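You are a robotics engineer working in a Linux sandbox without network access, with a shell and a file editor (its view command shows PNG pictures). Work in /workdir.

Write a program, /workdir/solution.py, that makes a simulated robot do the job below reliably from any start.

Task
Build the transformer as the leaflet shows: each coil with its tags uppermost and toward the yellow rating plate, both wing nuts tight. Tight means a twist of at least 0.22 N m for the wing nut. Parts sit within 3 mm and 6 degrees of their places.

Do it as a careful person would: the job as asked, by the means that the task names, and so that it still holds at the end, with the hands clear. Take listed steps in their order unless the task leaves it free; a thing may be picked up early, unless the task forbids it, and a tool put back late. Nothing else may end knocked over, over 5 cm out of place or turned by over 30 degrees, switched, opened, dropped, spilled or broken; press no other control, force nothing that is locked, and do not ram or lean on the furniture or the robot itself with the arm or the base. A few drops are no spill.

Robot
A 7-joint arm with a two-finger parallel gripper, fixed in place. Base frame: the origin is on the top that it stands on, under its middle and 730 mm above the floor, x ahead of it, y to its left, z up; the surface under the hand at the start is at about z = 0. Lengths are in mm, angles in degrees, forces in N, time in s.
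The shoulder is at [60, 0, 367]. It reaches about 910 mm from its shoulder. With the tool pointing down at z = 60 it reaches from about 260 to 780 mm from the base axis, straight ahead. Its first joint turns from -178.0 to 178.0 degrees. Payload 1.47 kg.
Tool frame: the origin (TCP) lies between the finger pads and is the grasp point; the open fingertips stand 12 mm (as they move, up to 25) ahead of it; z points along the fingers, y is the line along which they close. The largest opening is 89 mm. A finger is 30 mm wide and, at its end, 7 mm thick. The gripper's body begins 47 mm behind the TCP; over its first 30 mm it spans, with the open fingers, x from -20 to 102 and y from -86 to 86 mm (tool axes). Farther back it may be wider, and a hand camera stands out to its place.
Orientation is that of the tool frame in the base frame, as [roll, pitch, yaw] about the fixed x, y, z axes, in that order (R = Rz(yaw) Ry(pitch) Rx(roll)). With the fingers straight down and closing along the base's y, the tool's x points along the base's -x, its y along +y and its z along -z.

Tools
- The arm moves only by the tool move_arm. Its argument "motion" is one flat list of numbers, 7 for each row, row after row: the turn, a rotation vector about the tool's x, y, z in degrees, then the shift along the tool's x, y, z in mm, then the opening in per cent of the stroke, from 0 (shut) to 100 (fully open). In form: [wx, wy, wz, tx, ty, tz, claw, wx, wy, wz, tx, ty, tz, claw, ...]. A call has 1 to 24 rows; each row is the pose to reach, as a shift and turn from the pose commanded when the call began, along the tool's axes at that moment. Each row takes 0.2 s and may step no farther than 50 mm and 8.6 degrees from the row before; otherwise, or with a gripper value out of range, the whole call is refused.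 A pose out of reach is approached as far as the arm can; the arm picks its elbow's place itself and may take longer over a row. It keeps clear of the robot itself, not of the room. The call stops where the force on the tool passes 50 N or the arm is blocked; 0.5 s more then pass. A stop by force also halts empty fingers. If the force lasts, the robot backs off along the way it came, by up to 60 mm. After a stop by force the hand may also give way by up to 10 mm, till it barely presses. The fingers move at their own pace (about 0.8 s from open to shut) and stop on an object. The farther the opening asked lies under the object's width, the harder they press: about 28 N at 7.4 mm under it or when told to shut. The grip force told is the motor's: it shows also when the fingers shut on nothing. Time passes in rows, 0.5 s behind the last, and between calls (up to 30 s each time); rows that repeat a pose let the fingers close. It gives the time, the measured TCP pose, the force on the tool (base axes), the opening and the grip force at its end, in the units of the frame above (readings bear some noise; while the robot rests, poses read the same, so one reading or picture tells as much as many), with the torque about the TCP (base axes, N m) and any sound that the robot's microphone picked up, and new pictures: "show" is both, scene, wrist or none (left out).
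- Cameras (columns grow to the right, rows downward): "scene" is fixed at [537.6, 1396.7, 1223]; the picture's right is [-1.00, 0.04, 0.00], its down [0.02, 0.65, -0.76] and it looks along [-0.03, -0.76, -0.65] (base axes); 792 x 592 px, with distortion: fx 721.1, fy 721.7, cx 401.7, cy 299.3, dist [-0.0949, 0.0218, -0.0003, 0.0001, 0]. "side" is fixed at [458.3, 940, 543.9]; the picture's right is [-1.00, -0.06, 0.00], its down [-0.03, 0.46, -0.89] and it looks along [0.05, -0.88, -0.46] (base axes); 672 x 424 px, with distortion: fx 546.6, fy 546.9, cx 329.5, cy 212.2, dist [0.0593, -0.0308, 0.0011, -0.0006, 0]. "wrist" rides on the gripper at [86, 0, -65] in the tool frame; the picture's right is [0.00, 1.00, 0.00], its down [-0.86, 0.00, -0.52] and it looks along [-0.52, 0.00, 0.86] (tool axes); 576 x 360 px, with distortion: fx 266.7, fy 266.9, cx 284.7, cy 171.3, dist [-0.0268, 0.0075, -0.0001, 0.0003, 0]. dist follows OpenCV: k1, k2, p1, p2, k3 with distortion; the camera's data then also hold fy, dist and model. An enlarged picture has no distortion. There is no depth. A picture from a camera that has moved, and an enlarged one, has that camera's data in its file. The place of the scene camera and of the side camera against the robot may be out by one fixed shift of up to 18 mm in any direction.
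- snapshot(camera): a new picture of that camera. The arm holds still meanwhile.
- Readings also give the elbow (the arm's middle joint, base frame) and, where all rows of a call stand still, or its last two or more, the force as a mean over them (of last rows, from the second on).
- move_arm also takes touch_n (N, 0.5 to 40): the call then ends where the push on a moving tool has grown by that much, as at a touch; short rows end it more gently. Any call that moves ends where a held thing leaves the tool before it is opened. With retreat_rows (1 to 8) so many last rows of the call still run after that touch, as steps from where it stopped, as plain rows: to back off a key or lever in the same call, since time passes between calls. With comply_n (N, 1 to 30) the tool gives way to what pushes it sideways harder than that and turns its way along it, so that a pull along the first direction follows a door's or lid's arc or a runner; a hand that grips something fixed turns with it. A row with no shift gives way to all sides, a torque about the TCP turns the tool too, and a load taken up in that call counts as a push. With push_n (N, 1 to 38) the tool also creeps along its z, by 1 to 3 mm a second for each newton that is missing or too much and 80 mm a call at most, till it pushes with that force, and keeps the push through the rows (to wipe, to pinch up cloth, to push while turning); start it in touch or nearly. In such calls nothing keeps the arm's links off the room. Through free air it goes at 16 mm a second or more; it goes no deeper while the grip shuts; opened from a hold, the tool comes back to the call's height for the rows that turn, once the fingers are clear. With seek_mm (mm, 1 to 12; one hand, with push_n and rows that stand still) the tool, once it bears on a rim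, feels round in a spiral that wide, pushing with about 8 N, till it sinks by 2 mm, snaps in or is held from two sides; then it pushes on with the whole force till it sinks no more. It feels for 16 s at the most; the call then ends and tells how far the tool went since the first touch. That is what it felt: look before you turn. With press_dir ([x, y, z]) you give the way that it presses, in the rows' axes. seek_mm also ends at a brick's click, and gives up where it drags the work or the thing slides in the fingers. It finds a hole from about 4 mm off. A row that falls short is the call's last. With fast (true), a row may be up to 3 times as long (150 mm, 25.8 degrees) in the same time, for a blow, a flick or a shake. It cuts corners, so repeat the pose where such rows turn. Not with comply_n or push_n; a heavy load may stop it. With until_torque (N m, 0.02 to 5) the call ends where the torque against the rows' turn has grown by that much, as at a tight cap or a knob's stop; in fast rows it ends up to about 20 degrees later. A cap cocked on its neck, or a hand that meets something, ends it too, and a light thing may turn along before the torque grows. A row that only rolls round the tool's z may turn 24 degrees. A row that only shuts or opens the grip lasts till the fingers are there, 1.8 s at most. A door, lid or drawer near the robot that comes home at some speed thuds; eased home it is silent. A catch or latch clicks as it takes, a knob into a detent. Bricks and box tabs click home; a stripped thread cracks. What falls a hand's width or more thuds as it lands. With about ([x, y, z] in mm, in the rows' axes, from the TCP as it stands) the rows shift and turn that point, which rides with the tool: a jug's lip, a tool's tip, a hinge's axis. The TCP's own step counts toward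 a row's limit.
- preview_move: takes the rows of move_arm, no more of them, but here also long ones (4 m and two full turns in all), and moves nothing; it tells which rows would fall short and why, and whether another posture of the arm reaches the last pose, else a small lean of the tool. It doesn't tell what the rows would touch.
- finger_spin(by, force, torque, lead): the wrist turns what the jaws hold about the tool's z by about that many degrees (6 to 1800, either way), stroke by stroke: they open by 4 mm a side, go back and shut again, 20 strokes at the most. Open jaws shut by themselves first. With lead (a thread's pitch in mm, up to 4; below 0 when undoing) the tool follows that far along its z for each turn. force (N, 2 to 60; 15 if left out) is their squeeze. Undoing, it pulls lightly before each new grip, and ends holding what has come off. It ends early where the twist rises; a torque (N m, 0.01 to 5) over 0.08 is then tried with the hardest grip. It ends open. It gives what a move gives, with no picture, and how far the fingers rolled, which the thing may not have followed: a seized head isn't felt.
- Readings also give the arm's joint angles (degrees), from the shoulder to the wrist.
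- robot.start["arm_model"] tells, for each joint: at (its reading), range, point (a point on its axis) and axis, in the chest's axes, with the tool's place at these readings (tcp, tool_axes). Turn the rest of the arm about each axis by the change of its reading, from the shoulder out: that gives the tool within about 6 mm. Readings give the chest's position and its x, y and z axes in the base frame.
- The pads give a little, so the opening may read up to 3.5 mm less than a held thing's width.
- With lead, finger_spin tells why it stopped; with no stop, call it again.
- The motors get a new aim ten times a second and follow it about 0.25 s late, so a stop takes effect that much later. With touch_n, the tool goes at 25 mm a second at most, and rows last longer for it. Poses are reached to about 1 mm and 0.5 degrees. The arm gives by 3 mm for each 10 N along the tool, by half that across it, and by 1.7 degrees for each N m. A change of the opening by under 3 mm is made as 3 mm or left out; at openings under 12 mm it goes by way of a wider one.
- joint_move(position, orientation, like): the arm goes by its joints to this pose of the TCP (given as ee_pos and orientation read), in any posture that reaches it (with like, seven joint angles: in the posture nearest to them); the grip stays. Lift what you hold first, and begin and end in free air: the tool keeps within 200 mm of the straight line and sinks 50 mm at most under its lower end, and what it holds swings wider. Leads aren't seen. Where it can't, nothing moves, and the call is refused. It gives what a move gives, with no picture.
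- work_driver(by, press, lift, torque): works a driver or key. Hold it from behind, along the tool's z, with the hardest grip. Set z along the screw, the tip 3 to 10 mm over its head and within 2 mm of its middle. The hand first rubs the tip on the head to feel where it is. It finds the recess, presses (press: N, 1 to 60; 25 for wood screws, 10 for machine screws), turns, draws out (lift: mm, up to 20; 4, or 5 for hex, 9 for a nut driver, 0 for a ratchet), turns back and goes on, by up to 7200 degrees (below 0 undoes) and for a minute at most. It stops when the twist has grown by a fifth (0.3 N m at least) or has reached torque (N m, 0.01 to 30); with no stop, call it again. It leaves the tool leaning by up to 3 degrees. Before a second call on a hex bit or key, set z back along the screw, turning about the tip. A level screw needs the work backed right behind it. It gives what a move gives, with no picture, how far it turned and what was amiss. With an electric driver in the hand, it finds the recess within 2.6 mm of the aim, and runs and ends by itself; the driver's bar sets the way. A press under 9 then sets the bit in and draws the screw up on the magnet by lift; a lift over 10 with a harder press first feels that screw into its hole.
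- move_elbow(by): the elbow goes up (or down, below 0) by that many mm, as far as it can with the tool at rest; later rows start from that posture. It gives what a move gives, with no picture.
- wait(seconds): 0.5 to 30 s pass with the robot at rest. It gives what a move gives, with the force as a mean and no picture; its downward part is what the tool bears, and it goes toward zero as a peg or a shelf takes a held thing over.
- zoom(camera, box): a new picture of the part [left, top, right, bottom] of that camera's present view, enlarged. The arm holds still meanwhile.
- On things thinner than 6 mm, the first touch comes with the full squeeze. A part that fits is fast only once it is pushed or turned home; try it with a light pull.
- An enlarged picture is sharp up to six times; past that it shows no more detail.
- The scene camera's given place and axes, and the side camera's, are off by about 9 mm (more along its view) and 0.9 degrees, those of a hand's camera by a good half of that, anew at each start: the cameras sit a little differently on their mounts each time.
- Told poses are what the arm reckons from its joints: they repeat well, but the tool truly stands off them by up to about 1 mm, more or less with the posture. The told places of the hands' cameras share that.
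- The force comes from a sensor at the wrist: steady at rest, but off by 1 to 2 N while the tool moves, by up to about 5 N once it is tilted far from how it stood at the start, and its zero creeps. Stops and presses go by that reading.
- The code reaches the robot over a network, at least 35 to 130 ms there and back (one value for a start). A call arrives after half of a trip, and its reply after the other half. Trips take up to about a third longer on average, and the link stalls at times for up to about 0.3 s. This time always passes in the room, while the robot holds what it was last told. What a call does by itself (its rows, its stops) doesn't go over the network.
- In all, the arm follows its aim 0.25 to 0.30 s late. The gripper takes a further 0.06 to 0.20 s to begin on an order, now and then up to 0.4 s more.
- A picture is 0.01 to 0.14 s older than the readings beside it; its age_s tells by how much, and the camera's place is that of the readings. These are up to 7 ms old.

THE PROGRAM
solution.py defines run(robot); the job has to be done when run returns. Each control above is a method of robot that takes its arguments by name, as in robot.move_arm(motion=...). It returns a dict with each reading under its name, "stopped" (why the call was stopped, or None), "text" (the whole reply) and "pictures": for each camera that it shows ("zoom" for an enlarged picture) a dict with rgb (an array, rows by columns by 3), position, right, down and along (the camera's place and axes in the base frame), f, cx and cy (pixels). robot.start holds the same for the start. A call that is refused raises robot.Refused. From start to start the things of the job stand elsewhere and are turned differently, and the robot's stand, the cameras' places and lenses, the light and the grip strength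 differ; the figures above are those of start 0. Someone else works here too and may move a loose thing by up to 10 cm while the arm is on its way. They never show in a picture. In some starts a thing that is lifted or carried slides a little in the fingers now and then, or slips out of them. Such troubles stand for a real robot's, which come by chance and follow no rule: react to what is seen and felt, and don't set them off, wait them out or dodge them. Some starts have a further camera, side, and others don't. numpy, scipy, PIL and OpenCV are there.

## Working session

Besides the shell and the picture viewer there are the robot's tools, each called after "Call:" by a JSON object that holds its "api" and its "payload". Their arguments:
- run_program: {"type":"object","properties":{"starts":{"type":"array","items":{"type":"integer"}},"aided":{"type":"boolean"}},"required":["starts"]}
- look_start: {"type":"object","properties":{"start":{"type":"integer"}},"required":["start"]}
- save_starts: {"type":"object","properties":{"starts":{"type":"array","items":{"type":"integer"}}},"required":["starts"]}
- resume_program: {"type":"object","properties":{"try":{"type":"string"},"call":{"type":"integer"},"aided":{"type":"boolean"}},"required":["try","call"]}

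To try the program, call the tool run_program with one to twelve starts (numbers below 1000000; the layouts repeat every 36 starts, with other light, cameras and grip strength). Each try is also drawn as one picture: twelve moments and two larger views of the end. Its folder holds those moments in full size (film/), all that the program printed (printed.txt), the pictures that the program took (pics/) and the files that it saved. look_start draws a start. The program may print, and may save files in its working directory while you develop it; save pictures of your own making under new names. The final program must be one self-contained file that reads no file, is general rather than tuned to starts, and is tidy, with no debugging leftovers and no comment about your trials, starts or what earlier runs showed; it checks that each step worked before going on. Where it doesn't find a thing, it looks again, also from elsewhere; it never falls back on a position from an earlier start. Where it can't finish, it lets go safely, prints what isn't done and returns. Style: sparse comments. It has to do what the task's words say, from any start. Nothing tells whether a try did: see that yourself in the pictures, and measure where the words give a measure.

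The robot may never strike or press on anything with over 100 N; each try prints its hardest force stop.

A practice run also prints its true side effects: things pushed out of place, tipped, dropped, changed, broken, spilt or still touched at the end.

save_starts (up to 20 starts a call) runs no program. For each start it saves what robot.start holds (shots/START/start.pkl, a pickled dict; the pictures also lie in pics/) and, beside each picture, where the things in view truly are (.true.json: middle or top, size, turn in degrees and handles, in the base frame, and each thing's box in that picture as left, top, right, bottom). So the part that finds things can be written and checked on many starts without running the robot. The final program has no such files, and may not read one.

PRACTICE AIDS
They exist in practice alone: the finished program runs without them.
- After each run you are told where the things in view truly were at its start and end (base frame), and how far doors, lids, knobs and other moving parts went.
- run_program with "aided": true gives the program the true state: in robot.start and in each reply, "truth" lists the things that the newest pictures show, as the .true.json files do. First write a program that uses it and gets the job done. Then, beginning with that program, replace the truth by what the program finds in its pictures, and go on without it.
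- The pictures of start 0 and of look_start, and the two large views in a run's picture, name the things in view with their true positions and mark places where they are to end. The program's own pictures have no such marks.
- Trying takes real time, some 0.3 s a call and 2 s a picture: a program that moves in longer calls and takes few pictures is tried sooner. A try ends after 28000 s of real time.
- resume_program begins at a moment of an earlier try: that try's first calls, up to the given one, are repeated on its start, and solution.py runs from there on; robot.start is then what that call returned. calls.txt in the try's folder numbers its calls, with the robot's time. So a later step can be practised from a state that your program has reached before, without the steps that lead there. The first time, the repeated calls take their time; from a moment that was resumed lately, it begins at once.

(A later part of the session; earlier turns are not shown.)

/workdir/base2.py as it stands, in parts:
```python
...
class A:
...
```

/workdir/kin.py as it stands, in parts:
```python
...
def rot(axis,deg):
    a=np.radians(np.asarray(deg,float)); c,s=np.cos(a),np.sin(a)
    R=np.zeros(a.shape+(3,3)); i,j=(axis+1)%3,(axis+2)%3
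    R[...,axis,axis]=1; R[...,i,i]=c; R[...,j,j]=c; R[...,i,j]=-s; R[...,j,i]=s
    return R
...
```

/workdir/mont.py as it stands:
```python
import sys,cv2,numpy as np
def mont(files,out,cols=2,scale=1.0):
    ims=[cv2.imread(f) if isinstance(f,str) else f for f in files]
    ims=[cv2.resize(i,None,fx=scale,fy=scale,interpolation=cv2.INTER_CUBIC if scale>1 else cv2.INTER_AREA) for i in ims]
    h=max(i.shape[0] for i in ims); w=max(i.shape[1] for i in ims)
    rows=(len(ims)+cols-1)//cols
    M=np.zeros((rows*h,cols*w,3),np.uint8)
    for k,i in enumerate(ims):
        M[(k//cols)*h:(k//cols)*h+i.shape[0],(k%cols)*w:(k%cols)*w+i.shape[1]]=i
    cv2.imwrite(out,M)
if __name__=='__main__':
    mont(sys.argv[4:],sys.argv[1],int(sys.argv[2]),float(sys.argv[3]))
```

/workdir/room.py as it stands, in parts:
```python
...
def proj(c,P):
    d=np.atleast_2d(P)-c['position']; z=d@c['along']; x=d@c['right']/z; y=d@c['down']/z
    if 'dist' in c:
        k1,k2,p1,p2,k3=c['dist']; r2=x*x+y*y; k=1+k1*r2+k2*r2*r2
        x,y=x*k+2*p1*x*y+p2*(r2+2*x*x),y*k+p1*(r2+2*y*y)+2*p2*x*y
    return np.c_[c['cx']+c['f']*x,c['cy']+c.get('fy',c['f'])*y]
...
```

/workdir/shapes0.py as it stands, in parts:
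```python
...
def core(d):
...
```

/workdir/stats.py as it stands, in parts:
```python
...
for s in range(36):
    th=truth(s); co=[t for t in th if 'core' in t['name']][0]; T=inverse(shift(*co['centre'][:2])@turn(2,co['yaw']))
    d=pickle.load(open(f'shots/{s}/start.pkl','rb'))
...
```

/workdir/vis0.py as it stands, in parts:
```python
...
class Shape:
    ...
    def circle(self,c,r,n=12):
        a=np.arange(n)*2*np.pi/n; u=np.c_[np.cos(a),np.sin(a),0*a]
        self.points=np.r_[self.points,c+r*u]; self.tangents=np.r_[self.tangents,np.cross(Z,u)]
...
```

View /workdir/v/a.png

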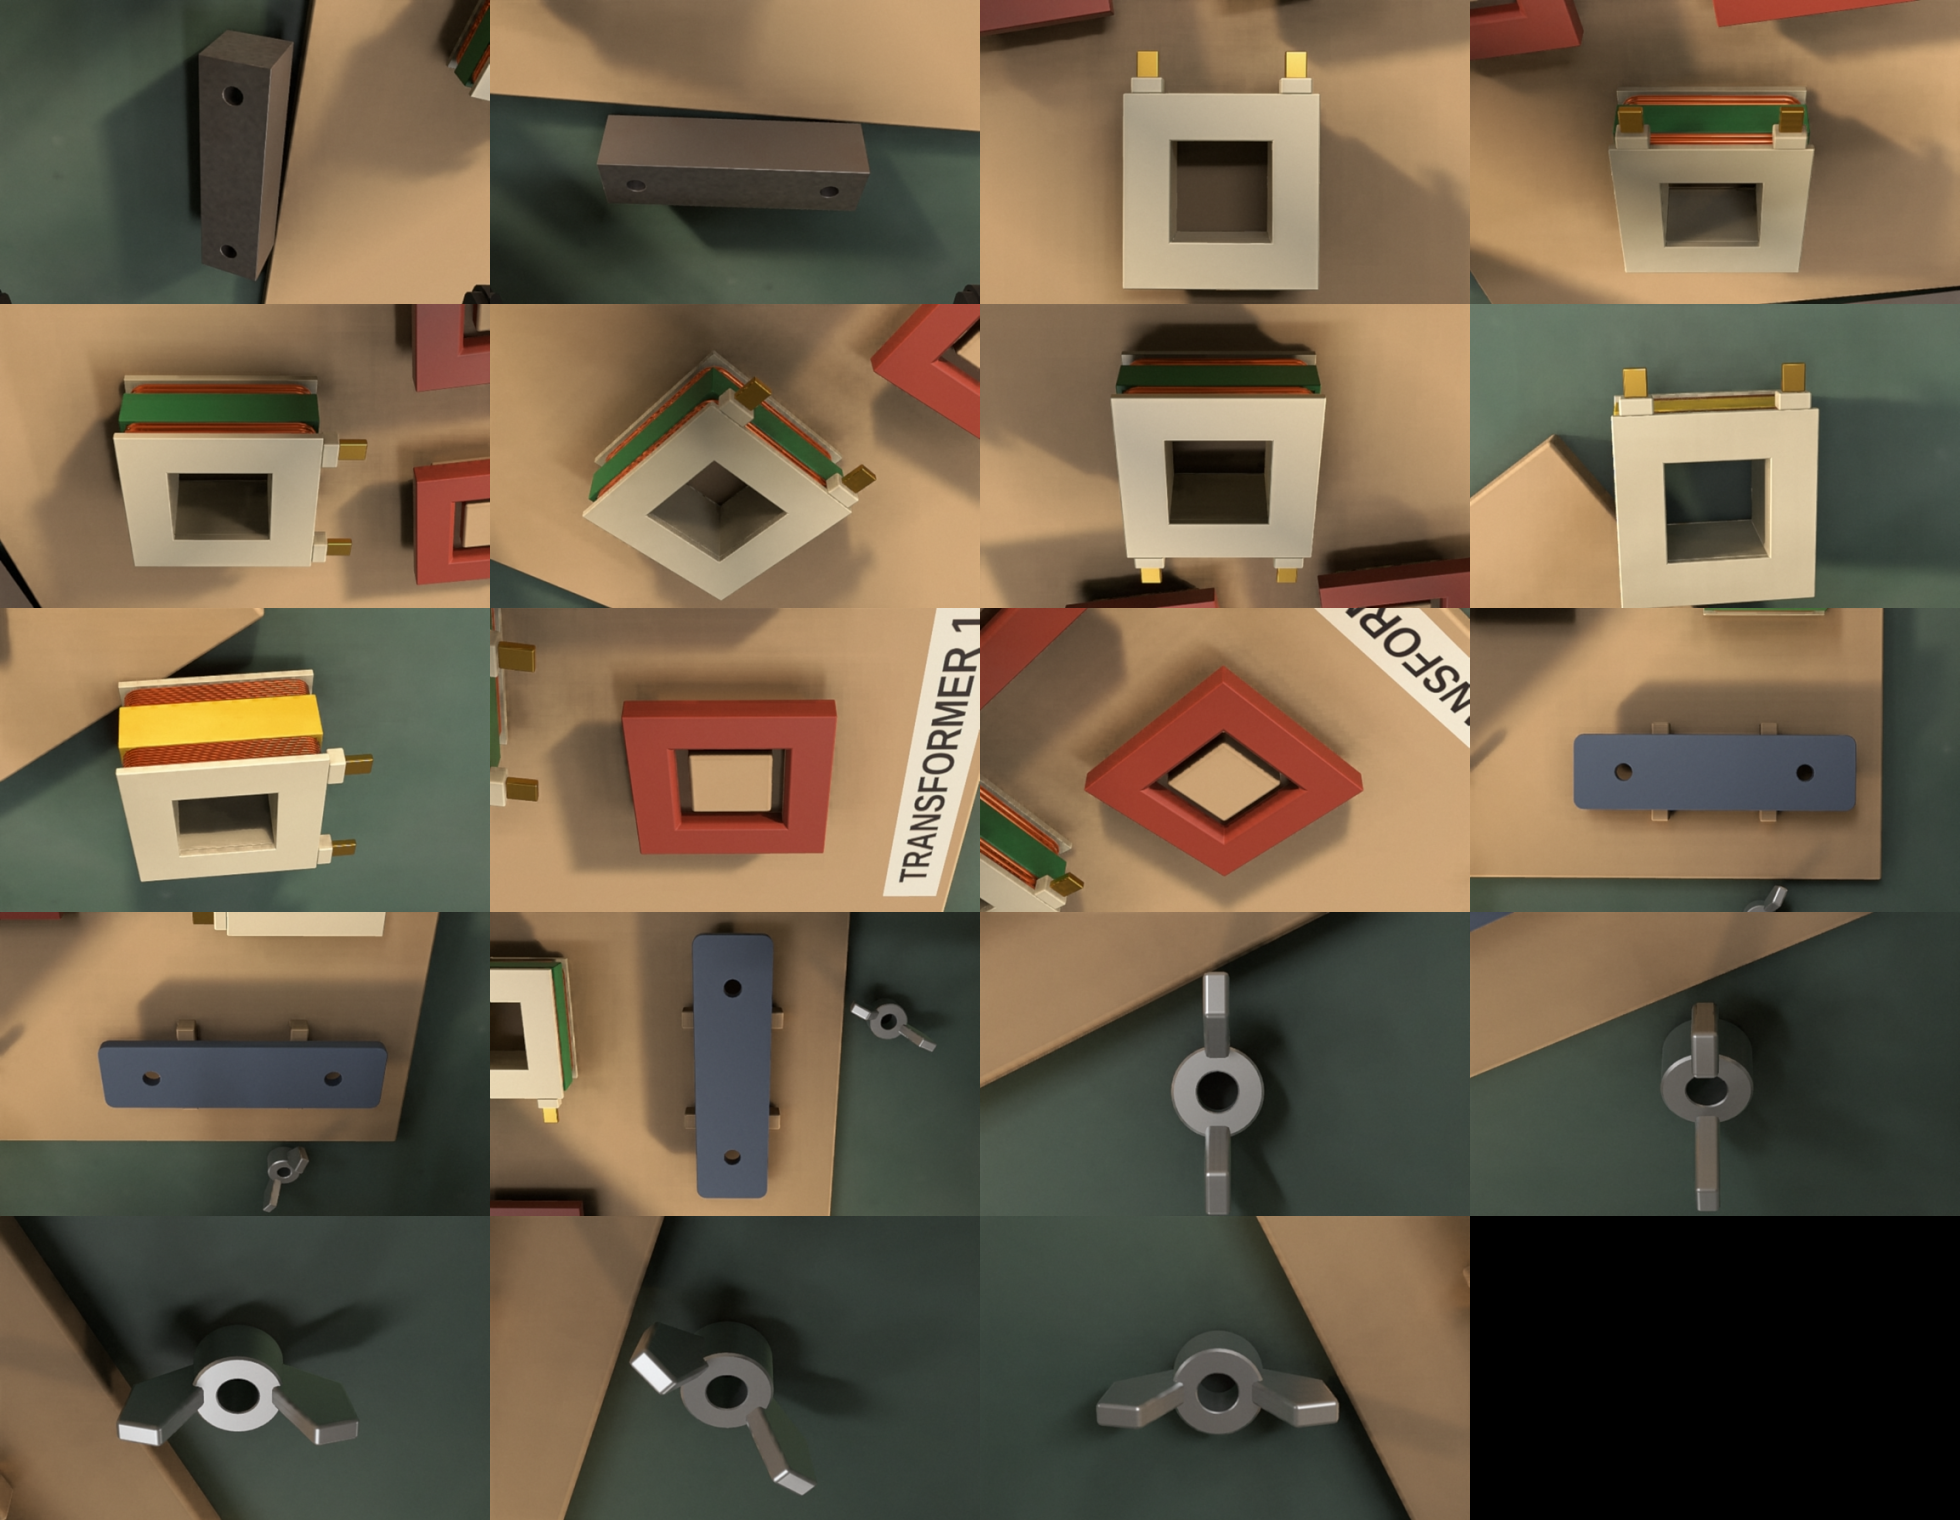

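```bash
cd /workdir && sed -i "s/    th=truth(s); co=\[t for t in th if 'core' in t\['name'\]\]\[0\]; /    th=truth(s)\n    if not [t for t in th if 'core' in t['name']]: print(s,'no core'); continue\n    co=[t for t in th if 'core' in t['name']][0]; /" stats.py && python3 stats.py | tail -26 && python3 mont.py v/a.png 1 0.7 v/a.png
```

```text
19 core b,r 9 319 yaw -135.0 hand b 21 [-104.  -27.  359.] sh [ 258. -187.] coil [-261.   13.] -3.0 tran [  8. 291.] -1.0
20 no core
21 core b,r 2 350 yaw -135.0 hand b -26 [101. 216. 262.] sh [ 257. -238.] tran [ 54. 277.] 2.0 yoke [252. -21.] 0.0
22 core b,r 7 388 yaw -135.0 hand b 35 [-168. -150.  327.] sh [ 308. -237.] coil [-250.    6.] 0.0
23 core b,r -4 316 yaw -135.0 hand b -5 [-49.  73. 274.] sh [ 208. -238.] coil [-250.    5.] 0.0 tran [114. 279.] 2.0 yoke [250.   5.] 0.0
24 core b,r -4 316 yaw -135.0 hand b -55 [273. 148. 291.] sh [ 208. -238.] tran [ 30. 294.] 1.0 yoke [250.   5.] 0.0
25 core b,r -12 285 yaw -135.0 hand b -8 [-86.  84. 297.] sh [ 157. -238.] coil [-251.    5.] 0.0 tran [-12. 286.] -2.0 yoke [245.  -4.] 0.0
26 core b,r -21 261 yaw -135.0 hand b -27 [-40. 211. 335.] sh [ 107. -238.] coil [-250.    5.] 0.0 tran [-13. 291.] -1.0
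27 core b,r 7 388 yaw -135.0 hand b -29 [197. 141. 291.] sh [ 308. -237.] tran [-13. 265.] 2.0 yoke [250.   6.] 0.0
28 core b,r -34 266 yaw -90.0 hand b -5 [-114.  188.  354.] sh [-150. -220.] coil [-250.    5.] 0.0 tran [ 83. 266.] 1.0
29 core b,r -5 245 yaw -135.0 hand b -29 [ 42. 205. 338.] sh [ 158. -187.] tran [-30. 259.] -2.0 yoke [252.   9.] 0.0
30 core b,r -5 245 yaw -135.0 hand b -5 [-104.  119.  340.] sh [ 158. -187.] coil [-250.    5.] 0.0 tran [-67. 275.] -4.0
31 core b,r 9 319 yaw -135.0 hand b -14 [ 48. 159. 278.] sh [ 258. -187.] coil [-250.    5.] 0.0 tran [-71. 288.] -3.0 yoke [250.   6.] 0.0
32 core b,r 42 297 yaw -90.0 hand b 41 [-118.  149.  304.] sh [ 200. -220.] coil [-250.    5.] 0.0 tran [-62. 257.] 5.0
33 core b,r -4 316 yaw -135.0 hand b 43 [-170. -227.  265.] sh [ 208. -238.] coil [-250.    5.] 0.0
34 core b,r 2 350 yaw -135.0 hand b -48 [280. 142. 319.] sh [ 257. -238.] tran [ 86. 287.] -4.0 yoke [250.   5.] 0.0
35 core b,r -44 403 yaw 180.0 hand b -15 [-102. -177.  308.] sh [ 290. -280.] coil [-250.    5.] 0.0
0 yoke board [('collar', [-85.0, -45.0, 19.0]), ('collar', [-5.0, -46.0, 19.0]), (' strap', [86.0, 39.0, 20.0])]
0 coil board [('collar', [85.0, -45.0, 19.0]), ('collar', [6.0, -45.0, 19.0])]
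3 yoke board [('collar', [-85.0, -45.0, 19.0]), ('collar', [-5.0, -45.0, 19.0]), (' strap', [86.0, 40.0, 20.0]), ('ng nut', [85.0, -65.0, 20.0])]
11 yoke board [('collar', [-84.0, -45.0, 19.0]), ('collar', [-4.0, -45.0, 19.0]), (' strap', [85.0, 40.0, 20.0]), ('ng nut', [85.0, -65.0, 20.0])]
11 coil board [('collar', [85.0, -45.0, 19.0]), ('collar', [5.0, -45.0, 19.0])]
30 coil board [('collar', [85.0, -45.0, 19.0]), ('collar', [5.0, -45.0, 19.0]), ('ng nut', [49.0, 4.0, 16.0])]
31 yoke board [('collar', [-85.0, -45.0, 19.0]), ('collar', [-5.0, -46.0, 19.0]), (' strap', [85.0, 40.0, 20.0]), ('ng nut', [86.0, -66.0, 20.0])]
31 coil board [('collar', [85.0, -45.0, 19.0]), ('collar', [5.0, -45.0, 19.0])]
12 yoke board [('collar', [-85.0, -45.0, 19.0]), ('collar', [-5.0, -45.0, 19.0]), (' strap', [85.0, 40.0, 20.0])]
```

View /workdir/v/a.png

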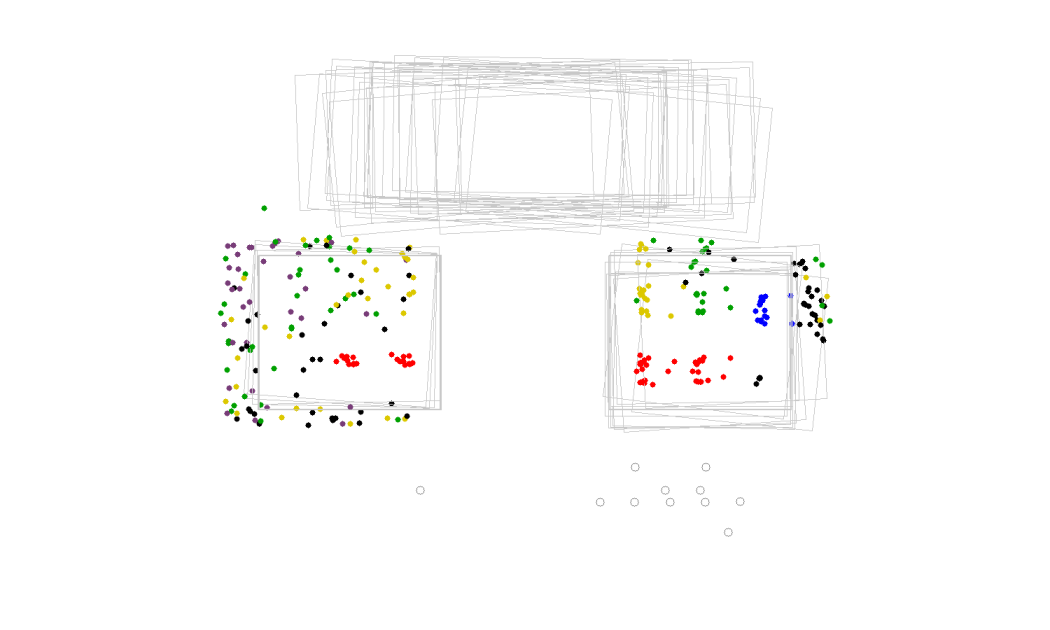

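```bash
cd /workdir && cat > armv.py <<'E'
from room import *
import kin
def balls(q):
    R1=rot(2,q[0]); R2=R1@rot(1,q[1]); R3=R2@rot(2,q[2]); e=kin.SHOULDER+R3@kin.UPPER
    R4=R3@rot(1,q[3]); w=e+R4@kin.FORE; R5=R4@rot(2,q[4]); R6=R5@rot(1,q[5]); S=kin.SHOULDER
    B=[(S+R2@(0,0,z),55) for z in (0,100,200)]+[(e+R3@(0,y,0),55) for y in(-45,0,45)]
    B+=[(e+R4@(-77.5,0,z),55) for z in (90,170,250)]+[(w+R5@(0,y,0),50) for y in(-45,0,45)]+[(w+R6@(-76,0,z),48) for z in (10,70)]
    return B
ims=[]
for s,cam in ((0,'scene'),(3,'scene'),(31,'scene'),(12,'scene'),(17,'scene'),(28,'scene')):
    d=pickle.load(open(f'shots/{s}/start.pkl','rb')); c=d['pictures'][cam]; k=2.2
    im=cv2.resize(c['rgb'][...,::-1],None,fx=k,fy=k); B=balls(d['joint angles']); U=[]
    for i,(p,r) in enumerate(B):
        u=proj(c,p)[0]*k; z=(p-c['position'])@c['along']; cv2.circle(im,tuple(u.astype(int)),int(r*c['f']*k/z),(0,0,255) if i in(5,11) else (0,200,0),1); U.append(u)
    u=np.mean(U,0).astype(int); x=np.clip(u[0]-300,0,im.shape[1]-600); y=np.clip(u[1]-220,0,im.shape[0]-480)
    ims.append(im[y:y+480,x:x+600])
mont(ims,'v/a.png',3,0.9)
E
python3 armv.py
```

```text
(no output)
```

View /workdir/v/a.png

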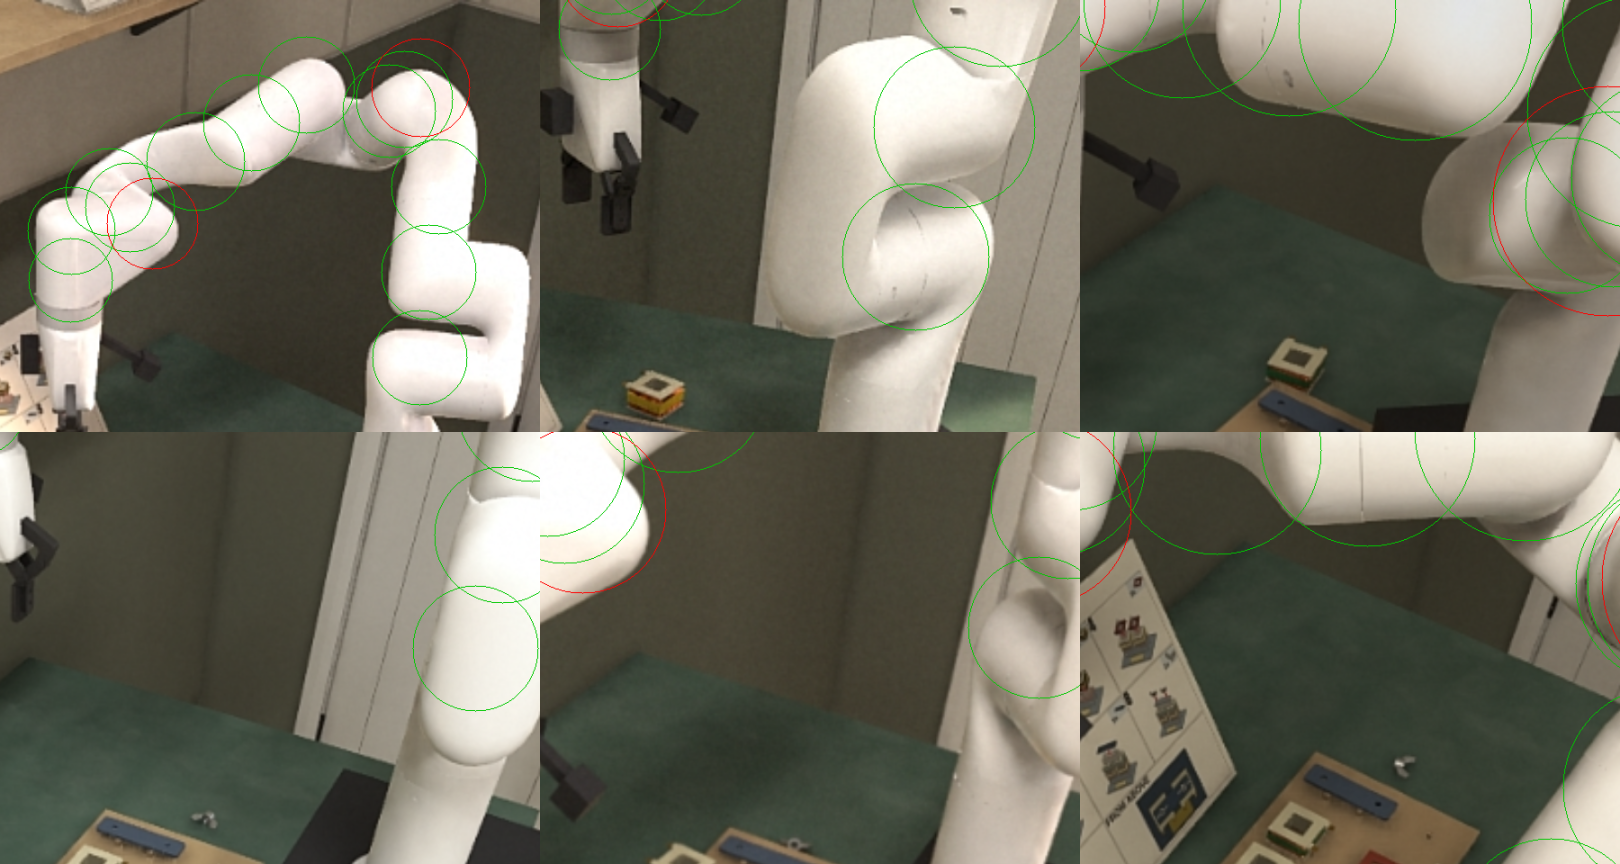

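```bash
cd /workdir && cat > src/a_geom.py <<'E'
"""Builds the transformer: collars, coils, yoke, strap and wing nuts.

Lengths are in mm, angles in degrees, poses are 4 x 4 matrices in the base frame.
Things are found by fitting their edge models to pictures of the wrist camera.
"""
import functools
import itertools
from dataclasses import dataclass

import cv2
import numpy as np
from numpy.lib.stride_tricks import sliding_window_view
from scipy.spatial import ConvexHull
from scipy.spatial.transform import Rotation

X, Y, Z = np.eye(3)


class Trouble(Exception):
    """A step didn't work."""


# ---------------------------------------------------------------- geometry

def rot(axis, degrees):
    """Rotation matrices about the x, y or z axis (0, 1, 2)."""
    a = np.radians(np.asarray(degrees, float))
    i, j = (axis + 1) % 3, (axis + 2) % 3
    R = np.zeros(a.shape + (3, 3))
    R[..., axis, axis] = 1
    R[..., i, i] = R[..., j, j] = np.cos(a)
    R[..., j, i] = np.sin(a)
    R[..., i, j] = -np.sin(a)
    return R


def pose(R=np.eye(3), p=(0, 0, 0)):
    T = np.zeros(np.shape(R)[:-2] + (4, 4))
    T[..., :3, :3], T[..., :3, 3], T[..., 3, 3] = R, p, 1
    return T


def shift(x=0, y=0, z=0):
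    return pose(p=(x, y, z))


def turn(axis, degrees):
    return pose(rot(axis, degrees))


def inverse(T):
    return np.linalg.inv(T)


def apply(T, points):
    """Moves points by one pose, or by each pose of a stack."""
    moved = np.asarray(points, float) @ np.swapaxes(T[..., :3, :3], -1, -2)
    return moved + (T[..., None, :3, 3] if np.ndim(points) > 1 else T[..., :3, 3])


def norm(v):
    return np.linalg.norm(v, axis=-1)


def unit(v):
    return np.asarray(v, float) / np.maximum(norm(v), 1e-9)[..., None]


def wrap(degrees):
    return (degrees + 180) % 360 - 180


def heading(v):
    return np.degrees(np.arctan2(v[1], v[0]))


def angle(a, b):
    return np.degrees(np.arccos(np.clip(unit(a) @ unit(b), -1, 1)))


def rotvec(R):
    return Rotation.from_matrix(R).as_rotvec(degrees=True)


def from_rotvec(v):
    return Rotation.from_rotvec(v, degrees=True).as_matrix()


def swing(a, b):
    """The least rotation that turns direction a to direction b."""
    axis = np.cross(a, b)
    return from_rotvec(angle(a, b) * unit(axis if norm(axis) > 1e-6 else np.roll(a, 1)))


def gap(A, B):
    """Distance and angle between two poses."""
    return norm(A[:3, 3] - B[:3, 3]), norm(rotvec(A[:3, :3].T @ B[:3, :3]))


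def corners(lo, hi):
    return np.array(list(itertools.product(*zip(lo, hi))), float)


def beyond(points, frames, halves):
    """Distances from each point to each box."""
    local = np.einsum('bji,abj->abi', frames[:, :3, :3], points[:, None] - frames[:, :3, 3])
    return norm(np.maximum(np.abs(local) - halves, 0))


def overlap(frames, halves, others, other_halves):
    """Whether any box of one set cuts any of the other, by separating axes."""
    i, k = np.nonzero(beyond(frames[:, :3, 3], others, other_halves) < norm(halves)[:, None])
    a, b, T = halves[i], other_halves[k], inverse(frames)[i] @ others[k]
    R, t, size = T[:, :3, :3], T[:, :3, 3], np.abs(T[:, :3, :3]) + 1e-6
    apart = (np.abs(t) > a + np.einsum('nik,nk->ni', size, b)).any(1)
    apart |= (np.abs(np.einsum('nik,ni->nk', R, t)) > b + np.einsum('nik,ni->nk', size, a)).any(1)
    p, q = [1, 2, 0], [2, 0, 1]
    reach = a[:, p, None] * size[:, q] + a[:, q, None] * size[:, p]
    reach += b[:, None, p] * size[:, :, q] + b[:, None, q] * size[:, :, p]
    apart |= (np.abs(t[:, q, None] * R[:, p] - t[:, p, None] * R[:, q]) > reach).any((1, 2))
    return not apart.all()


E
cat > src/b_shapes.py <<'E'
# ---------------------------------------------------------------- shapes

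class Shape:
    """Convex solids, and sample points on the edges that show in a picture."""

    def __init__(self, step=3.0):
        self.step = step
        self.vertices, self.hulls = np.zeros((0, 3)), []
        self.frames, self.halves = np.zeros((0, 4, 4)), np.zeros((0, 3))
        self.points, self.tangents, self.radii = np.zeros((0, 3)), np.zeros((0, 3)), np.zeros(0)

    def solid(self, vertices, frame=np.eye(4)):
        lo, hi = vertices.min(0), vertices.max(0)
        self.frames = np.r_[self.frames, [frame @ shift(*(lo + hi) / 2)]]
        self.halves = np.r_[self.halves, [(hi - lo) / 2]]
        vertices = apply(frame, vertices)
        self.vertices = np.r_[self.vertices, vertices]
        self.hulls.append(np.unique(np.round(ConvexHull(vertices).equations, 4), axis=0))
        self.middle = (self.vertices.min(0) + self.vertices.max(0)) / 2
        self.radius = norm(self.vertices - self.middle).max()

    def block(self, x, y, z, frame=np.eye(4)):
        self.solid(corners(*zip(x, y, z)), frame)

    def samples(self, points, tangents, radius=0):
        self.points = np.r_[self.points, points]
        self.tangents = np.r_[self.tangents, np.broadcast_to(tangents, points.shape)]
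        self.radii = np.r_[self.radii, np.full(len(points), radius)]

    def line(self, a, b, radius=0):
        a, b = np.array(a, float), np.array(b, float)
        n = int(norm(b - a) / self.step + 0.51)
        self.samples(a + np.outer((np.arange(n) + 0.5) / max(n, 1), b - a), unit(b - a), radius)

    def loop(self, points):
        for a, b in zip(points, np.roll(points, -1, 0)):
            self.line(a, b)

    def rectangle(self, x, y, z):
        self.loop([(x[0], y[0], z), (x[1], y[0], z), (x[1], y[1], z), (x[0], y[1], z)])

    def circle(self, x, radius, z, n=12):
        rays = rot(2, np.arange(n) * 360 / n) @ X
        self.samples((x, 0, z) + radius * rays, np.cross(Z, rays))

    def prism(self, base, rise):
        base = np.array(base, float)
        self.solid(np.r_[base, base + rise])
        self.loop(base)
        self.loop(base + rise)
        for point in base:
            self.line(point, point + rise)

    def box(self, x, y, z):
        self.prism([(x[i], y[k], z[0]) for i, k in ((0, 0), (1, 0), (1, 1), (0, 1))],
                   Z * (z[1] - z[0]))

    def tube(self, x, radius, z):
        ring = x * X + radius * rot(2, np.arange(0, 360, 30)) @ X
        self.solid(np.r_[ring + z[0] * Z, ring + z[1] * Z])
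        for side in (-radius, radius):
            self.line((x, 0, z[0]), (x, 0, z[1]), side)

    def outline(self, eyes):
        """The sample points; those of a tube go to its flanks as each eye sees them."""
        return self.points + self.radii[:, None] * unit(np.cross(Z, eyes[:, None] - self.points))

    def hides(self, eyes, points, inset):
        hidden = np.zeros(points.shape[:-1], bool)
        for planes in self.hulls:
            start = points @ planes[:, :3].T + planes[:, 3] + inset
            fall = start - (eyes @ planes[:, :3].T + planes[:, 3] + inset)[:, None]
            t = start / np.where(np.abs(fall) < 1e-9, 1e-9, fall)
            hidden |= np.where(fall >= 0, t, 0).max(-1) < np.where(fall < 0, t, 1).min(-1)
        return hidden


def span(half, middle=0):
    return middle - half, middle + half


LEGS = (-36, 36)
CLAMP_TOP, LEG_TOP, STUD_TOP, BOARD_TOP = 34, 105, 141, 9


def core_shape():
    s = Shape(4)
    s.box(span(79.4), span(54.6), (0, 7.7))
    s.rectangle(span(36.3), (-51.9, -23.7), 8.1)
    s.block(span(36), span(12.5), (0, CLAMP_TOP - 1))
    for side, x in zip((-1, 1), LEGS):
        s.box(span(61.5), span(1.95, 14.45 * side), (7.7, CLAMP_TOP))
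        s.box(span(12.5, x), span(12.5), (7.7, LEG_TOP - 1.5))
        s.rectangle(span(11, x), span(11), LEG_TOP)
        s.tube(x, 3, (LEG_TOP, STUD_TOP - 1))
        s.circle(x, 2, STUD_TOP, 6)
    return s


def collar_shape():
    s = Shape(2.5)
    s.box(span(23.8), span(23.8), (0, 6))
    s.rectangle(span(14.25), span(14.25), 6)
    return s


def coil_shape(height, band):
    s = Shape(2.5)
    s.box(span(25), span(25), (0, 2.2))
    s.box(span(25), span(25), (height - 2.2, height))
    s.box(span(24.3), span(24.3), span(band, height / 2))
    s.block(span(23), span(23), (1, height - 1))
    for z in (0, height):
        s.rectangle(span(13.05), span(13.05), z)
    for x in (-19, 19):
        s.box(span(4, x), (-29.1, -25), (height - 4.8, height - 0.3))
        s.box(span(2.8, x), (-36.1, -29.1), (height - 2.7, height - 1.9))
    return s


def yoke_shape():
    s = Shape(2.5)
    s.box(span(48.5), span(12.5), (0, 24))
    for x, z in itertools.product(LEGS, (0, 24)):
        s.circle(x, 3.45, z)
    return s


def strap_shape():
    s = Shape(2.5)
    s.block(span(56), span(15), (0, 4.5))
    for side, z in itertools.product((-1, 1), (0, 4.5)):
        s.circle(36 * side, 3.4, z)
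        s.line((-52, 15 * side, z), (52, 15 * side, z))
        s.line((56 * side, -11, z), (56 * side, 11, z))
    return s


def nut_shape():
    s = Shape(1.2)
    s.tube(0, 7.5, (0, 9.6))
    for z in (0, 9.6):
        s.circle(0, 7.5, z, 32)
        s.circle(0, 3.3, z, 16)
    wing = ((5.5, 2), (17, 9), (19, 18.5), (12, 21), (5.5, 9.8))
    for side in (-1, 1):
        s.prism([(side * x, -1.7, z) for x, z in wing], 3.4 * Y)
    return s


def board_shape(side):
    """A board with its two collar stands and its peg; the one at +x also has the strap's rests."""
    s = Shape(8)
    s.box(span(130), span(110), (0, BOARD_TOP))
    for x in (-85, -5):
        s.block(span(17, side * x), span(17, -45), (0, 15.5))
        s.block(span(10, side * x), span(10, -45), (0, 20))
    s.block(span(2.5, side * 85), span(2.5, -65), (0, 20))
    for y in (19, 61) if side > 0 else ():
        s.block(span(20, 85), span(3.5, y), (0, 17))
    return s


def leaflet_shape():
    s = Shape(10)
    sheet = shift(y=-96) @ turn(0, 60)
    s.block(span(210), (0, 300), (-6, 0), sheet)
    s.block(span(210), span(96), (0, 5))
    s.loop(apply(sheet, [(-210, 0, 0), (210, 0, 0), (210, 300, 0), (-210, 300, 0)]))
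    return s


def room_shape():
    """The wall and its shelf, in the frame of the core."""
    s = Shape()
    s.block(span(900), (410, 500), (0, 1200))
    s.block(span(900), (190, 500), (610, 1200))
    return s


def stand_shape():
    """The robot's own stand."""
    s = Shape()
    s.block(span(138), (-125, 220), (60, 102))
    s.block(span(110), span(110), (0, 60))
    s.block(span(65, 60), span(65), (100, 300))
    s.block(span(40, -100), span(40, 180), (100, 1200))
    return s


def fingertip(width):
    """How far the fingertips stand ahead of the TCP at this opening."""
    return np.sqrt(55 ** 2 - (width / 2 - 8.94) ** 2) - 30.04


@functools.lru_cache(None)
def hand_shape(width):
    s = Shape()
    y, z = width / 2, fingertip(width)
    finger = ((15, 0, 7, -40, 0), (8.5, 7, 13, -40, -6), (14, -2, 17, -54, -36),
              (7, 13, 30, -68, -44), (6, 25, 42, -92, -55))
    for (half, inner, outer, back, front), side in itertools.product(finger, (-1, 1)):
        s.block(span(half), (side * (y + inner), side * (y + outer)), (z + back, z + front))
    s.block(span(23), span(52), (-77, -45))
    s.block(span(38), span(57), (-160, -75))
    s.block((-54, -25), span(18), (-128, -77))
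    s.block((68, 111), span(19), (-99, -56))
    s.block((30, 85), span(9), (-128, -73))
    return s


E
cat > src/d_kin.py <<'E'
# ---------------------------------------------------------------- kinematics

SHOULDER = np.array([60, 0, 367.0])
UPPER_ARM = np.array([52.5, 0, 293])
FOREARM = np.array([-77.5, 0, 342.5])
WRIST_TO_TCP = np.array([-76, 0, 246.9])
JOINT_LOW = np.array([-175, -116, -175, -3, -175, -95, -175])
JOINT_HIGH = np.array([175, 118, 175, 181, 175, 178, 175])
BALL = 54


def forward(q):
    """The tool's poses at these joint angles, and the middles of balls that cover the arm."""
    q = np.asarray(q, float)
    R3 = rot(2, q[..., 0]) @ rot(1, q[..., 1]) @ rot(2, q[..., 2])
    R4 = R3 @ rot(1, q[..., 3])
    R5 = R4 @ rot(2, q[..., 4])
    R6 = R5 @ rot(1, q[..., 5])
    elbow = SHOULDER + R3 @ UPPER_ARM
    wrist = elbow + R4 @ FOREARM
    balls = [elbow + R3 @ (0, y, 0) for y in (-45, 45)]
    balls += [elbow + R4 @ (-77.5, 0, z) for z in (90, 170, 250)]
    balls += [wrist + R5 @ (0, y, 0) for y in (-40, 40)]
    balls += [wrist + R6 @ (-76, 0, z) for z in (10, 70)]
    return pose(R6 @ rot(2, q[..., 6] + 180), wrist + R6 @ WRIST_TO_TCP), np.stack(balls, -2)


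def solutions(tool):
    """Joint angles that reach a pose, sampled over the last joint."""
    q7 = np.arange(-168, 169, 3.0)
    R6 = tool[:3, :3] @ rot(2, -q7 - 180)
    reach = tool[:3, 3] - R6 @ WRIST_TO_TCP - SHOULDER
    a, b = norm(UPPER_ARM), norm(FOREARM)
    cosine = (norm(reach) ** 2 - a * a - b * b) / (2 * a * b)
    q4 = np.degrees(np.arccos(np.clip(cosine, -1, 1))) + angle(UPPER_ARM, FOREARM)
    reach4 = rot(1, -q4) @ UPPER_ARM + FOREARM
    reach6 = np.einsum('nji,nj->ni', R6, reach)
    sine = -reach6[:, 1] / reach4[:, 0]
    real = (np.abs(cosine) < 0.985) & (np.abs(sine) < 0.97)
    q4, q7, R6, reach4, reach6, sine = (v[real] for v in (q4, q7, R6, reach4, reach6, sine))
    found = []
    for q5 in (np.degrees(np.arcsin(sine)), wrap(180 - np.degrees(np.arcsin(sine)))):
        q6 = wrap(heading((reach4[:, 2], reach4[:, 0] * np.cos(np.radians(q5))))
                  - heading((reach6[:, 2], reach6[:, 0])))
        R3 = R6 @ rot(1, -q6) @ rot(2, -q5) @ rot(1, -q4)
        q1, q3 = heading((R3[:, 0, 2], R3[:, 1, 2])), heading((-R3[:, 2, 0], R3[:, 2, 1]))
        q2 = np.degrees(np.arccos(np.clip(R3[:, 2, 2], -1, 1)))
        found += [np.c_[q1, q2, q3, q4, q5, q6, q7],
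                  np.c_[wrap(q1 + 180), -q2, wrap(q3 + 180), q4, q5, q6, q7]]
    q = np.concatenate(found)
    return q[((q > JOINT_LOW + 6) & (q < JOINT_HIGH - 6)).all(1)]


def strain(q):
    """How awkward postures are: near a joint's limit, twisted, or with the elbow low."""
    room = np.minimum(q - JOINT_LOW, JOINT_HIGH - q)
    elbow = (rot(1, q[:, 1]) @ rot(2, q[:, 2]) @ UPPER_ARM)[:, 2]
    return (6 * np.maximum(25 - room, 0).sum(1) + 0.5 * (297 - elbow)
            + 0.6 * np.abs(q[:, 2]) + 0.3 * np.abs(q[:, 4]))


def nearest(tool, joints):
    """The posture at a pose that is nearest to the given one, or None if all are far from it."""
    q = solutions(tool)
    far = norm(q - joints)
    return q[far.argmin()] if len(q) and far.min() < 70 else None


E
cat > /tmp/t.py <<'E'
for f in ('a_geom','b_shapes','d_kin'): exec(open(f'/workdir/src/{f}.py').read())
import time,pickle
np.set_printoptions(precision=1,suppress=True,linewidth=170)
d=pickle.load(open('/workdir/shots/3/start.pkl','rb'))
T,B=forward(d['joint angles']); print(T,d['ee_pos']); t=time.time(); Q=solutions(T); print(time.time()-t,len(Q),np.abs(forward(Q)[0]-T).max())
for r in (200,230,260,300,400,600,680,700,715):
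    T=shift(60+r,0,35)@turn(0,180); Q=solutions(T)
    if len(Q): k=strain(Q).argmin(); print(r,len(Q),Q[k],strain(Q)[k])
for ph in (0,10,20,30,40,50):
    print(ph,max(r for r in range(600,900,2) if len(solutions(shift(60+r,0,30)@turn(1,-ph)@turn(0,180)))))
h=hand_shape(50); c=core_shape(); t=time.time()
for z in (80,90,95,100,120): print(z,overlap(shift(36,0,z)@turn(2,90)@turn(0,180)@h.frames,h.halves,c.frames,c.halves))
print((time.time()-t)/5)
E
python3 /tmp/t.py
```

```text
[[  -1.    -0.    -0.   134. ]
 [  -0.     1.    -0.  -403.9]
 [   0.    -0.    -1.   273.8]
 [   0.     0.     0.     1. ]] [134.3, -403.8, 274.1]
0.0012507438659667969 117 4.831690603168681e-13
200 204 [   7.6   21.6    6.8  155.8  136.9   -3.7 -123. ] 67.08126691075736
230 143 [ -0.7  22.5  17.3 155.8 111.2  -7.  -96. ] 66.56142012988698
260 125 [-17.1  20.    0.8 159.9 -73.4   0.3  57. ] 65.64876258280583
300 121 [-22.2  21.8   9.9 156.  -55.1   4.4  42. ] 44.48485464084449
400 121 [  0.   27.4  -0.  141.4   0.   11.2   0. ] 30.561664440082073
600 47 [ 0.  50.5 -0.  93.4  0.  36.1  0. ] 75.57039993176085
680 31 [ 0.  66.1 -0.  62.9  0.  50.9  0. ] 113.24966126533606
700 23 [ 0.  72.5 -0.  50.8  0.  56.7  0. ] 129.39475756632612
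715 9 [ 0.  80.4 -0.  36.   0.  63.7  0. ] 149.8319994244234
0 716
10 754
20 788
30 814
40 832
50 838
80 True
90 True
95 True
100 False
120 False
0.00032343864440917967
```

```bash
cd /workdir && sed -i 's/return (6 \* np.maximum(25 - room, 0).sum(1)/return (10 * np.maximum(18 - room, 0).sum(1)/' src/d_kin.py && python3 - <<'E'
import re
p='/workdir/src/b_shapes.py'; s=open(p).read()
s=s.replace("    s.block(span(65, 60), span(65), (100, 300))\n","    s.block(span(65, 60), span(65), (100, 300))\n    s.block(span(110, 60), span(110), (300, 440))\n")
open(p,'w').write(s)
E
cat >> src/d_kin.py <<'E'
class Space:
    """What the robot has to keep clear of: (shape, pose, margin) for each obstacle."""

    def __init__(self, obstacles):
        self.frames = np.concatenate([T @ shape.frames for shape, T, _ in obstacles])
        self.halves = np.concatenate([shape.halves + margin for shape, _, margin in obstacles])

    def blocks(self, shape, poses, margin=0):
        frames = (poses[..., None, :, :] @ shape.frames).reshape(-1, 4, 4)
        halves = np.resize(shape.halves + margin, (len(frames), 3))
        return overlap(frames, halves, self.frames, self.halves)

    def admits(self, q, margin=10):
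        balls = forward(q)[1]
        room = beyond(balls.reshape(-1, 3), self.frames, self.halves).min(1)
        return (room.reshape(balls.shape[:-1]) > BALL + margin).all(-1)

    def posture(self, tool, joints, also=()):
        """An easy posture at a pose, from which the arm can also go on to the other poses."""
        q = solutions(tool)
        if not len(q):
            return None
        q = q[self.admits(q)]
        for best in q[np.argsort(strain(q) + 0.1 * np.abs(q - joints).sum(1))][:24:6]:
            further = [nearest(other, best) for other in also]
            if all(p is not None and self.admits(p) for p in further):
                return best
        return None


E
cat > src/e_arm.py <<'E'
# ---------------------------------------------------------------- the arm

FULL_WIDTH = 88.8
CAMERA = pose(rot(1, -31.2) @ rot(2, 90), (86.4, 0, -64.3))


def viewpoint(point, bearing, lean, distance):
    """The tool's pose at which the camera, on the side of the bearing, looks at a point."""
    R = rot(2, bearing) @ rot(1, -lean) @ rot(0, 180)
    return pose(R, point - R @ apply(CAMERA, distance * Z))


class Arm:
    def __init__(self, robot):
        self.robot = robot
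        self.mount = np.eye(4)
        self.opening = FULL_WIDTH
        self.load = None
        self.note(robot.start)

    def note(self, reply):
        R = Rotation.from_euler('xyz', reply['orientation'], degrees=True).as_matrix()
        self.tool = pose(R, reply['ee_pos'])
        self.joints = np.array(reply['joint angles'], float)
        self.force, self.moment = np.array(reply['force']), np.array(reply['moment'])
        self.width = reply['width']
        return reply.get('stopped')

    def rows(self, steps, **options):
        """Runs rows of (turn, shift); tells why they were stopped, if they were."""
        claw = np.clip(100 * self.opening / FULL_WIDTH, 0, 100)
        motion = [float(v) for step in steps for v in (*step, claw)]
        return self.note(self.robot.move_arm(motion=motion, **options))

    def jaws(self, opening):
        self.opening = opening
        self.rows([np.zeros(6)] * 2)

    def glide(self, goal, step=25, **options):
        """Moves in a straight line; tells whether it got there."""
        way = inverse(self.tool) @ goal
        way = np.r_[rotvec(way[:3, :3]), way[:3, 3]]
        n = int(min(max(norm(way[:3]) / 6, norm(way[3:]) / step) + 1, 24))
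        stopped = self.rows(np.outer(np.arange(1, n + 1) / n, way), **options)
        distance, turned = gap(self.tool, goal)
        return not stopped and distance < 3 and turned < 2

    def blocked(self, space, tools, margin):
        if space.blocks(hand_shape(round(self.width)), tools, margin):
            return True
        return self.load is not None and space.blocks(self.load[0], tools @ self.load[1], margin)

    def is_free(self, space, a, b, margin):
        """Whether the even way between two postures is free and near the straight line."""
        q = np.linspace(a, b, int(norm(b - a) / 2.5) + 3)
        tools = forward(q)[0]
        path = tools[:, :3, 3]
        if norm(np.cross(path - path[0], unit(path[-1] - path[0]))).max() > 130:
            return False
        if path[:, 2].min() < min(path[0, 2], path[-1, 2]) - 30:
            return False
        return space.admits(q[1:-1], margin).all() and not self.blocked(space, tools[1:-1], margin)

    def raised(self, space, q, height):
        """A posture above the given one and a free way to it, drawn inward if need be."""
        tool = forward(q)[0]
        rise, inward = height - tool[2, 3], unit((SHOULDER - tool[:3, 3]) * (1, 1, 0))
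        for pull in (0, 60, -60, 130, 220):
            lift = shift(*(pull * inward + max(rise, 0) * Z))
            above = q if rise < 15 and not pull else nearest(lift @ tool, q)
            if (above is not None and not self.blocked(space, forward(above)[0], 22)
                    and space.admits(above, 22) and self.is_free(space, q, above, -1)):
                return above
        return None

    def route(self, space, goal):
        start = self.joints
        if norm(goal - start) < 20 and self.is_free(space, start, goal, 2):
            return [goal]
        for height, roundabout in itertools.product((0, 130, 200, 280, 350), (False, True)):
            a, b = self.raised(space, start, height), self.raised(space, goal, height)
            if a is None or b is None or (roundabout and height < 200):
                continue
            way = [a, b]
            if roundabout:
                bearings = [heading(forward(q)[0][:3, 3] - SHOULDER) for q in way]
                way.insert(1, np.array([np.mean(bearings), -20, 0, 135, 0, 65, (a[6] + b[6]) / 2]))
            if all(self.is_free(space, p, q, 18) for p, q in zip(way, way[1:])):
                way = [start, *way, goal]
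                return [q for p, q in zip(way, way[1:]) if norm(q - p) > 1e-6]
        return None

    def follow(self, route):
        for q in route:
            tool = forward(q)[0]
            angles = Rotation.from_matrix(tool[:3, :3]).as_euler('xyz', degrees=True)
            try:
                stopped = self.note(self.robot.joint_move(
                    position=tool[:3, 3].tolist(), orientation=angles.tolist(), like=q.tolist()))
            except self.robot.Refused:
                return False
            if stopped or gap(self.tool, tool)[0] > 8:
                return False
        return True

    def travel(self, space, tool, also=()):
        """Goes to a pose by a free way; tells whether it got there."""
        goal = self.space_posture(space, tool, also)
        route = None if goal is None else self.route(space, goal)
        return route is not None and self.follow(route)

    def space_posture(self, space, tool, also):
        return None if self.blocked(space, tool, 0) else space.posture(tool, self.joints, also)

    def picture(self, points=None):
        """A picture of the wrist camera, enlarged about these points."""
        size = np.array([576, 360])
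        low, high = np.zeros(2), size
        if points is not None:
            seen = apply(inverse(self.tool @ CAMERA @ self.mount), points)
            pixels = (284.7, 171.3) + 266.7 * seen[:, :2] / np.maximum(seen[:, 2:], 20)
            extent = size * np.clip((np.ptp(pixels, axis=0) / size).max(), 1 / 6, 1)
            low = np.clip((pixels.min(0) + pixels.max(0) - extent) / 2, 0, size - extent)
            high = low + extent
        reply = self.robot.zoom(camera='wrist', box=[int(round(v)) for v in (*low, *high)])
        return Picture(reply['pictures']['zoom'], self)


E
cat > dev_collect.py <<'E'
import pickle,time
class Picture:
    def __init__(s,d,arm): s.d=d; LOG.append(dict(tag=TAG[0],pic=d,tool=arm.tool,width=arm.width,joints=arm.joints))
LOG=[];TAG=['']
def run(robot):
    np.set_printoptions(precision=1,suppress=True,linewidth=170)
    t0=time.time()
    arm=Arm(robot); TR={(t['name'],tuple(t['centre'])):t for t in (robot.start['truth']['things'] if isinstance(robot.start['truth'],dict) else robot.start['truth'])}
    z=robot.zoom
    def zoom(**k):
        r=z(**k); tr=r['truth']
        for t in (tr['things'] if isinstance(tr,dict) else tr): TR[(t['name'],tuple(t['centre']))]=t
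        return r
    class RB:
        Refused=robot.Refused; move_arm=staticmethod(robot.move_arm)
        @staticmethod
        def joint_move(**k):
            r=robot.joint_move(**k); print('jm',np.array(k['position']),np.array(r['joint angles'])-k['like'],r['time_s'],r['stopped']); return r
    RB.zoom=staticmethod(zoom); arm.robot=RB
    table=Shape(); table.block(span(2000),span(2000),(-50,0))
    base=[(table,np.eye(4),0),(stand_shape(),np.eye(4),8)]
    b=heading(arm.tool[:3,3]-SHOULDER)
    lay=Shape(); lay.block(span(2000),span(2000),(0,150))
    sp=Space(base+[(lay,np.eye(4),0)])
    arm.jaws(0)
    for i,bb in enumerate((b,0.)):
        P=SHOULDER*X+rot(2,bb)@(330,0,0); ok=arm.travel(sp,viewpoint(P,bb,31,400)); TAG[0]=f'scan{i}'; print(ok); arm.picture()
        if [t for t in TR.values() if 'core' in t['name']]: break
    co=[t for t in TR.values() if 'core' in t['name']][0]; C=shift(*co['centre'][:2])@turn(2,co['yaw'])
    TAG[0]='corezoom'; arm.picture(apply(C,corners((-110,-90,0),(110,90,141))))
    lf=Shape(); lf.block(span(400),(0,400),(-300,0),shift(y=130)@turn(0,60)); low=Shape(); low.block(span(2000),span(2000),(0,50))
    sp=Space(base+[(low,np.eye(4),0),(core_shape(),C,10),(room_shape(),C,0),(lf,C,0)])
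    cb=heading(C[:3,3]-SHOULDER); T=viewpoint(C[:3,3]+(0,0,150),cb,0,165)
    q=sp.posture(T,arm.joints); print(q,T[:3,3])
    for i,a in enumerate((-120,-40,40,120)):
        q[6]=a; arm.follow(arm.route(sp,q.copy()) if i==0 else [q]); TAG[0]=f'spin{i}'; arm.picture(apply(C,core_shape().vertices))
    for u in (-290,0,290):
        P=apply(C,(u,10,0)); bb=heading(P-SHOULDER)
        for lean,db in itertools.product((31,42,20,52,10,0),(0,30,-30,60,-60)):
            if arm.travel(sp,viewpoint(P,bb+db,lean,400)): break
        print('survey',u,lean,db); TAG[0]=f'wide{u}'; arm.picture()
        for box in ((0,0,320,200),(256,0,576,200),(0,160,320,360),(256,160,576,360)):
            TAG[0]=f'tile{u}'; Picture(zoom(camera='wrist',box=list(box))['pictures']['zoom'],arm)
        for t in list(TR.values()):
            uu=apply(inverse(C),t['centre'])[0]
            if u and uu*u>0 and t['name'].split()[-1] in('coil','nut','yoke','strap','collar'):
                r=max(t['size'])/2+20; TAG[0]=t['name']; arm.picture(t['centre']+corners((-r*.8,-r*.8,0),(r*.8,r*.8,0)))
    pickle.dump(dict(log=LOG,truth=list(TR.values())),open('log.pkl','wb')); print('real',time.time()-t0)
E
cat src/a_geom.py src/b_shapes.py src/d_kin.py src/e_arm.py dev_collect.py > solution.py
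```

```text
(no output)
```

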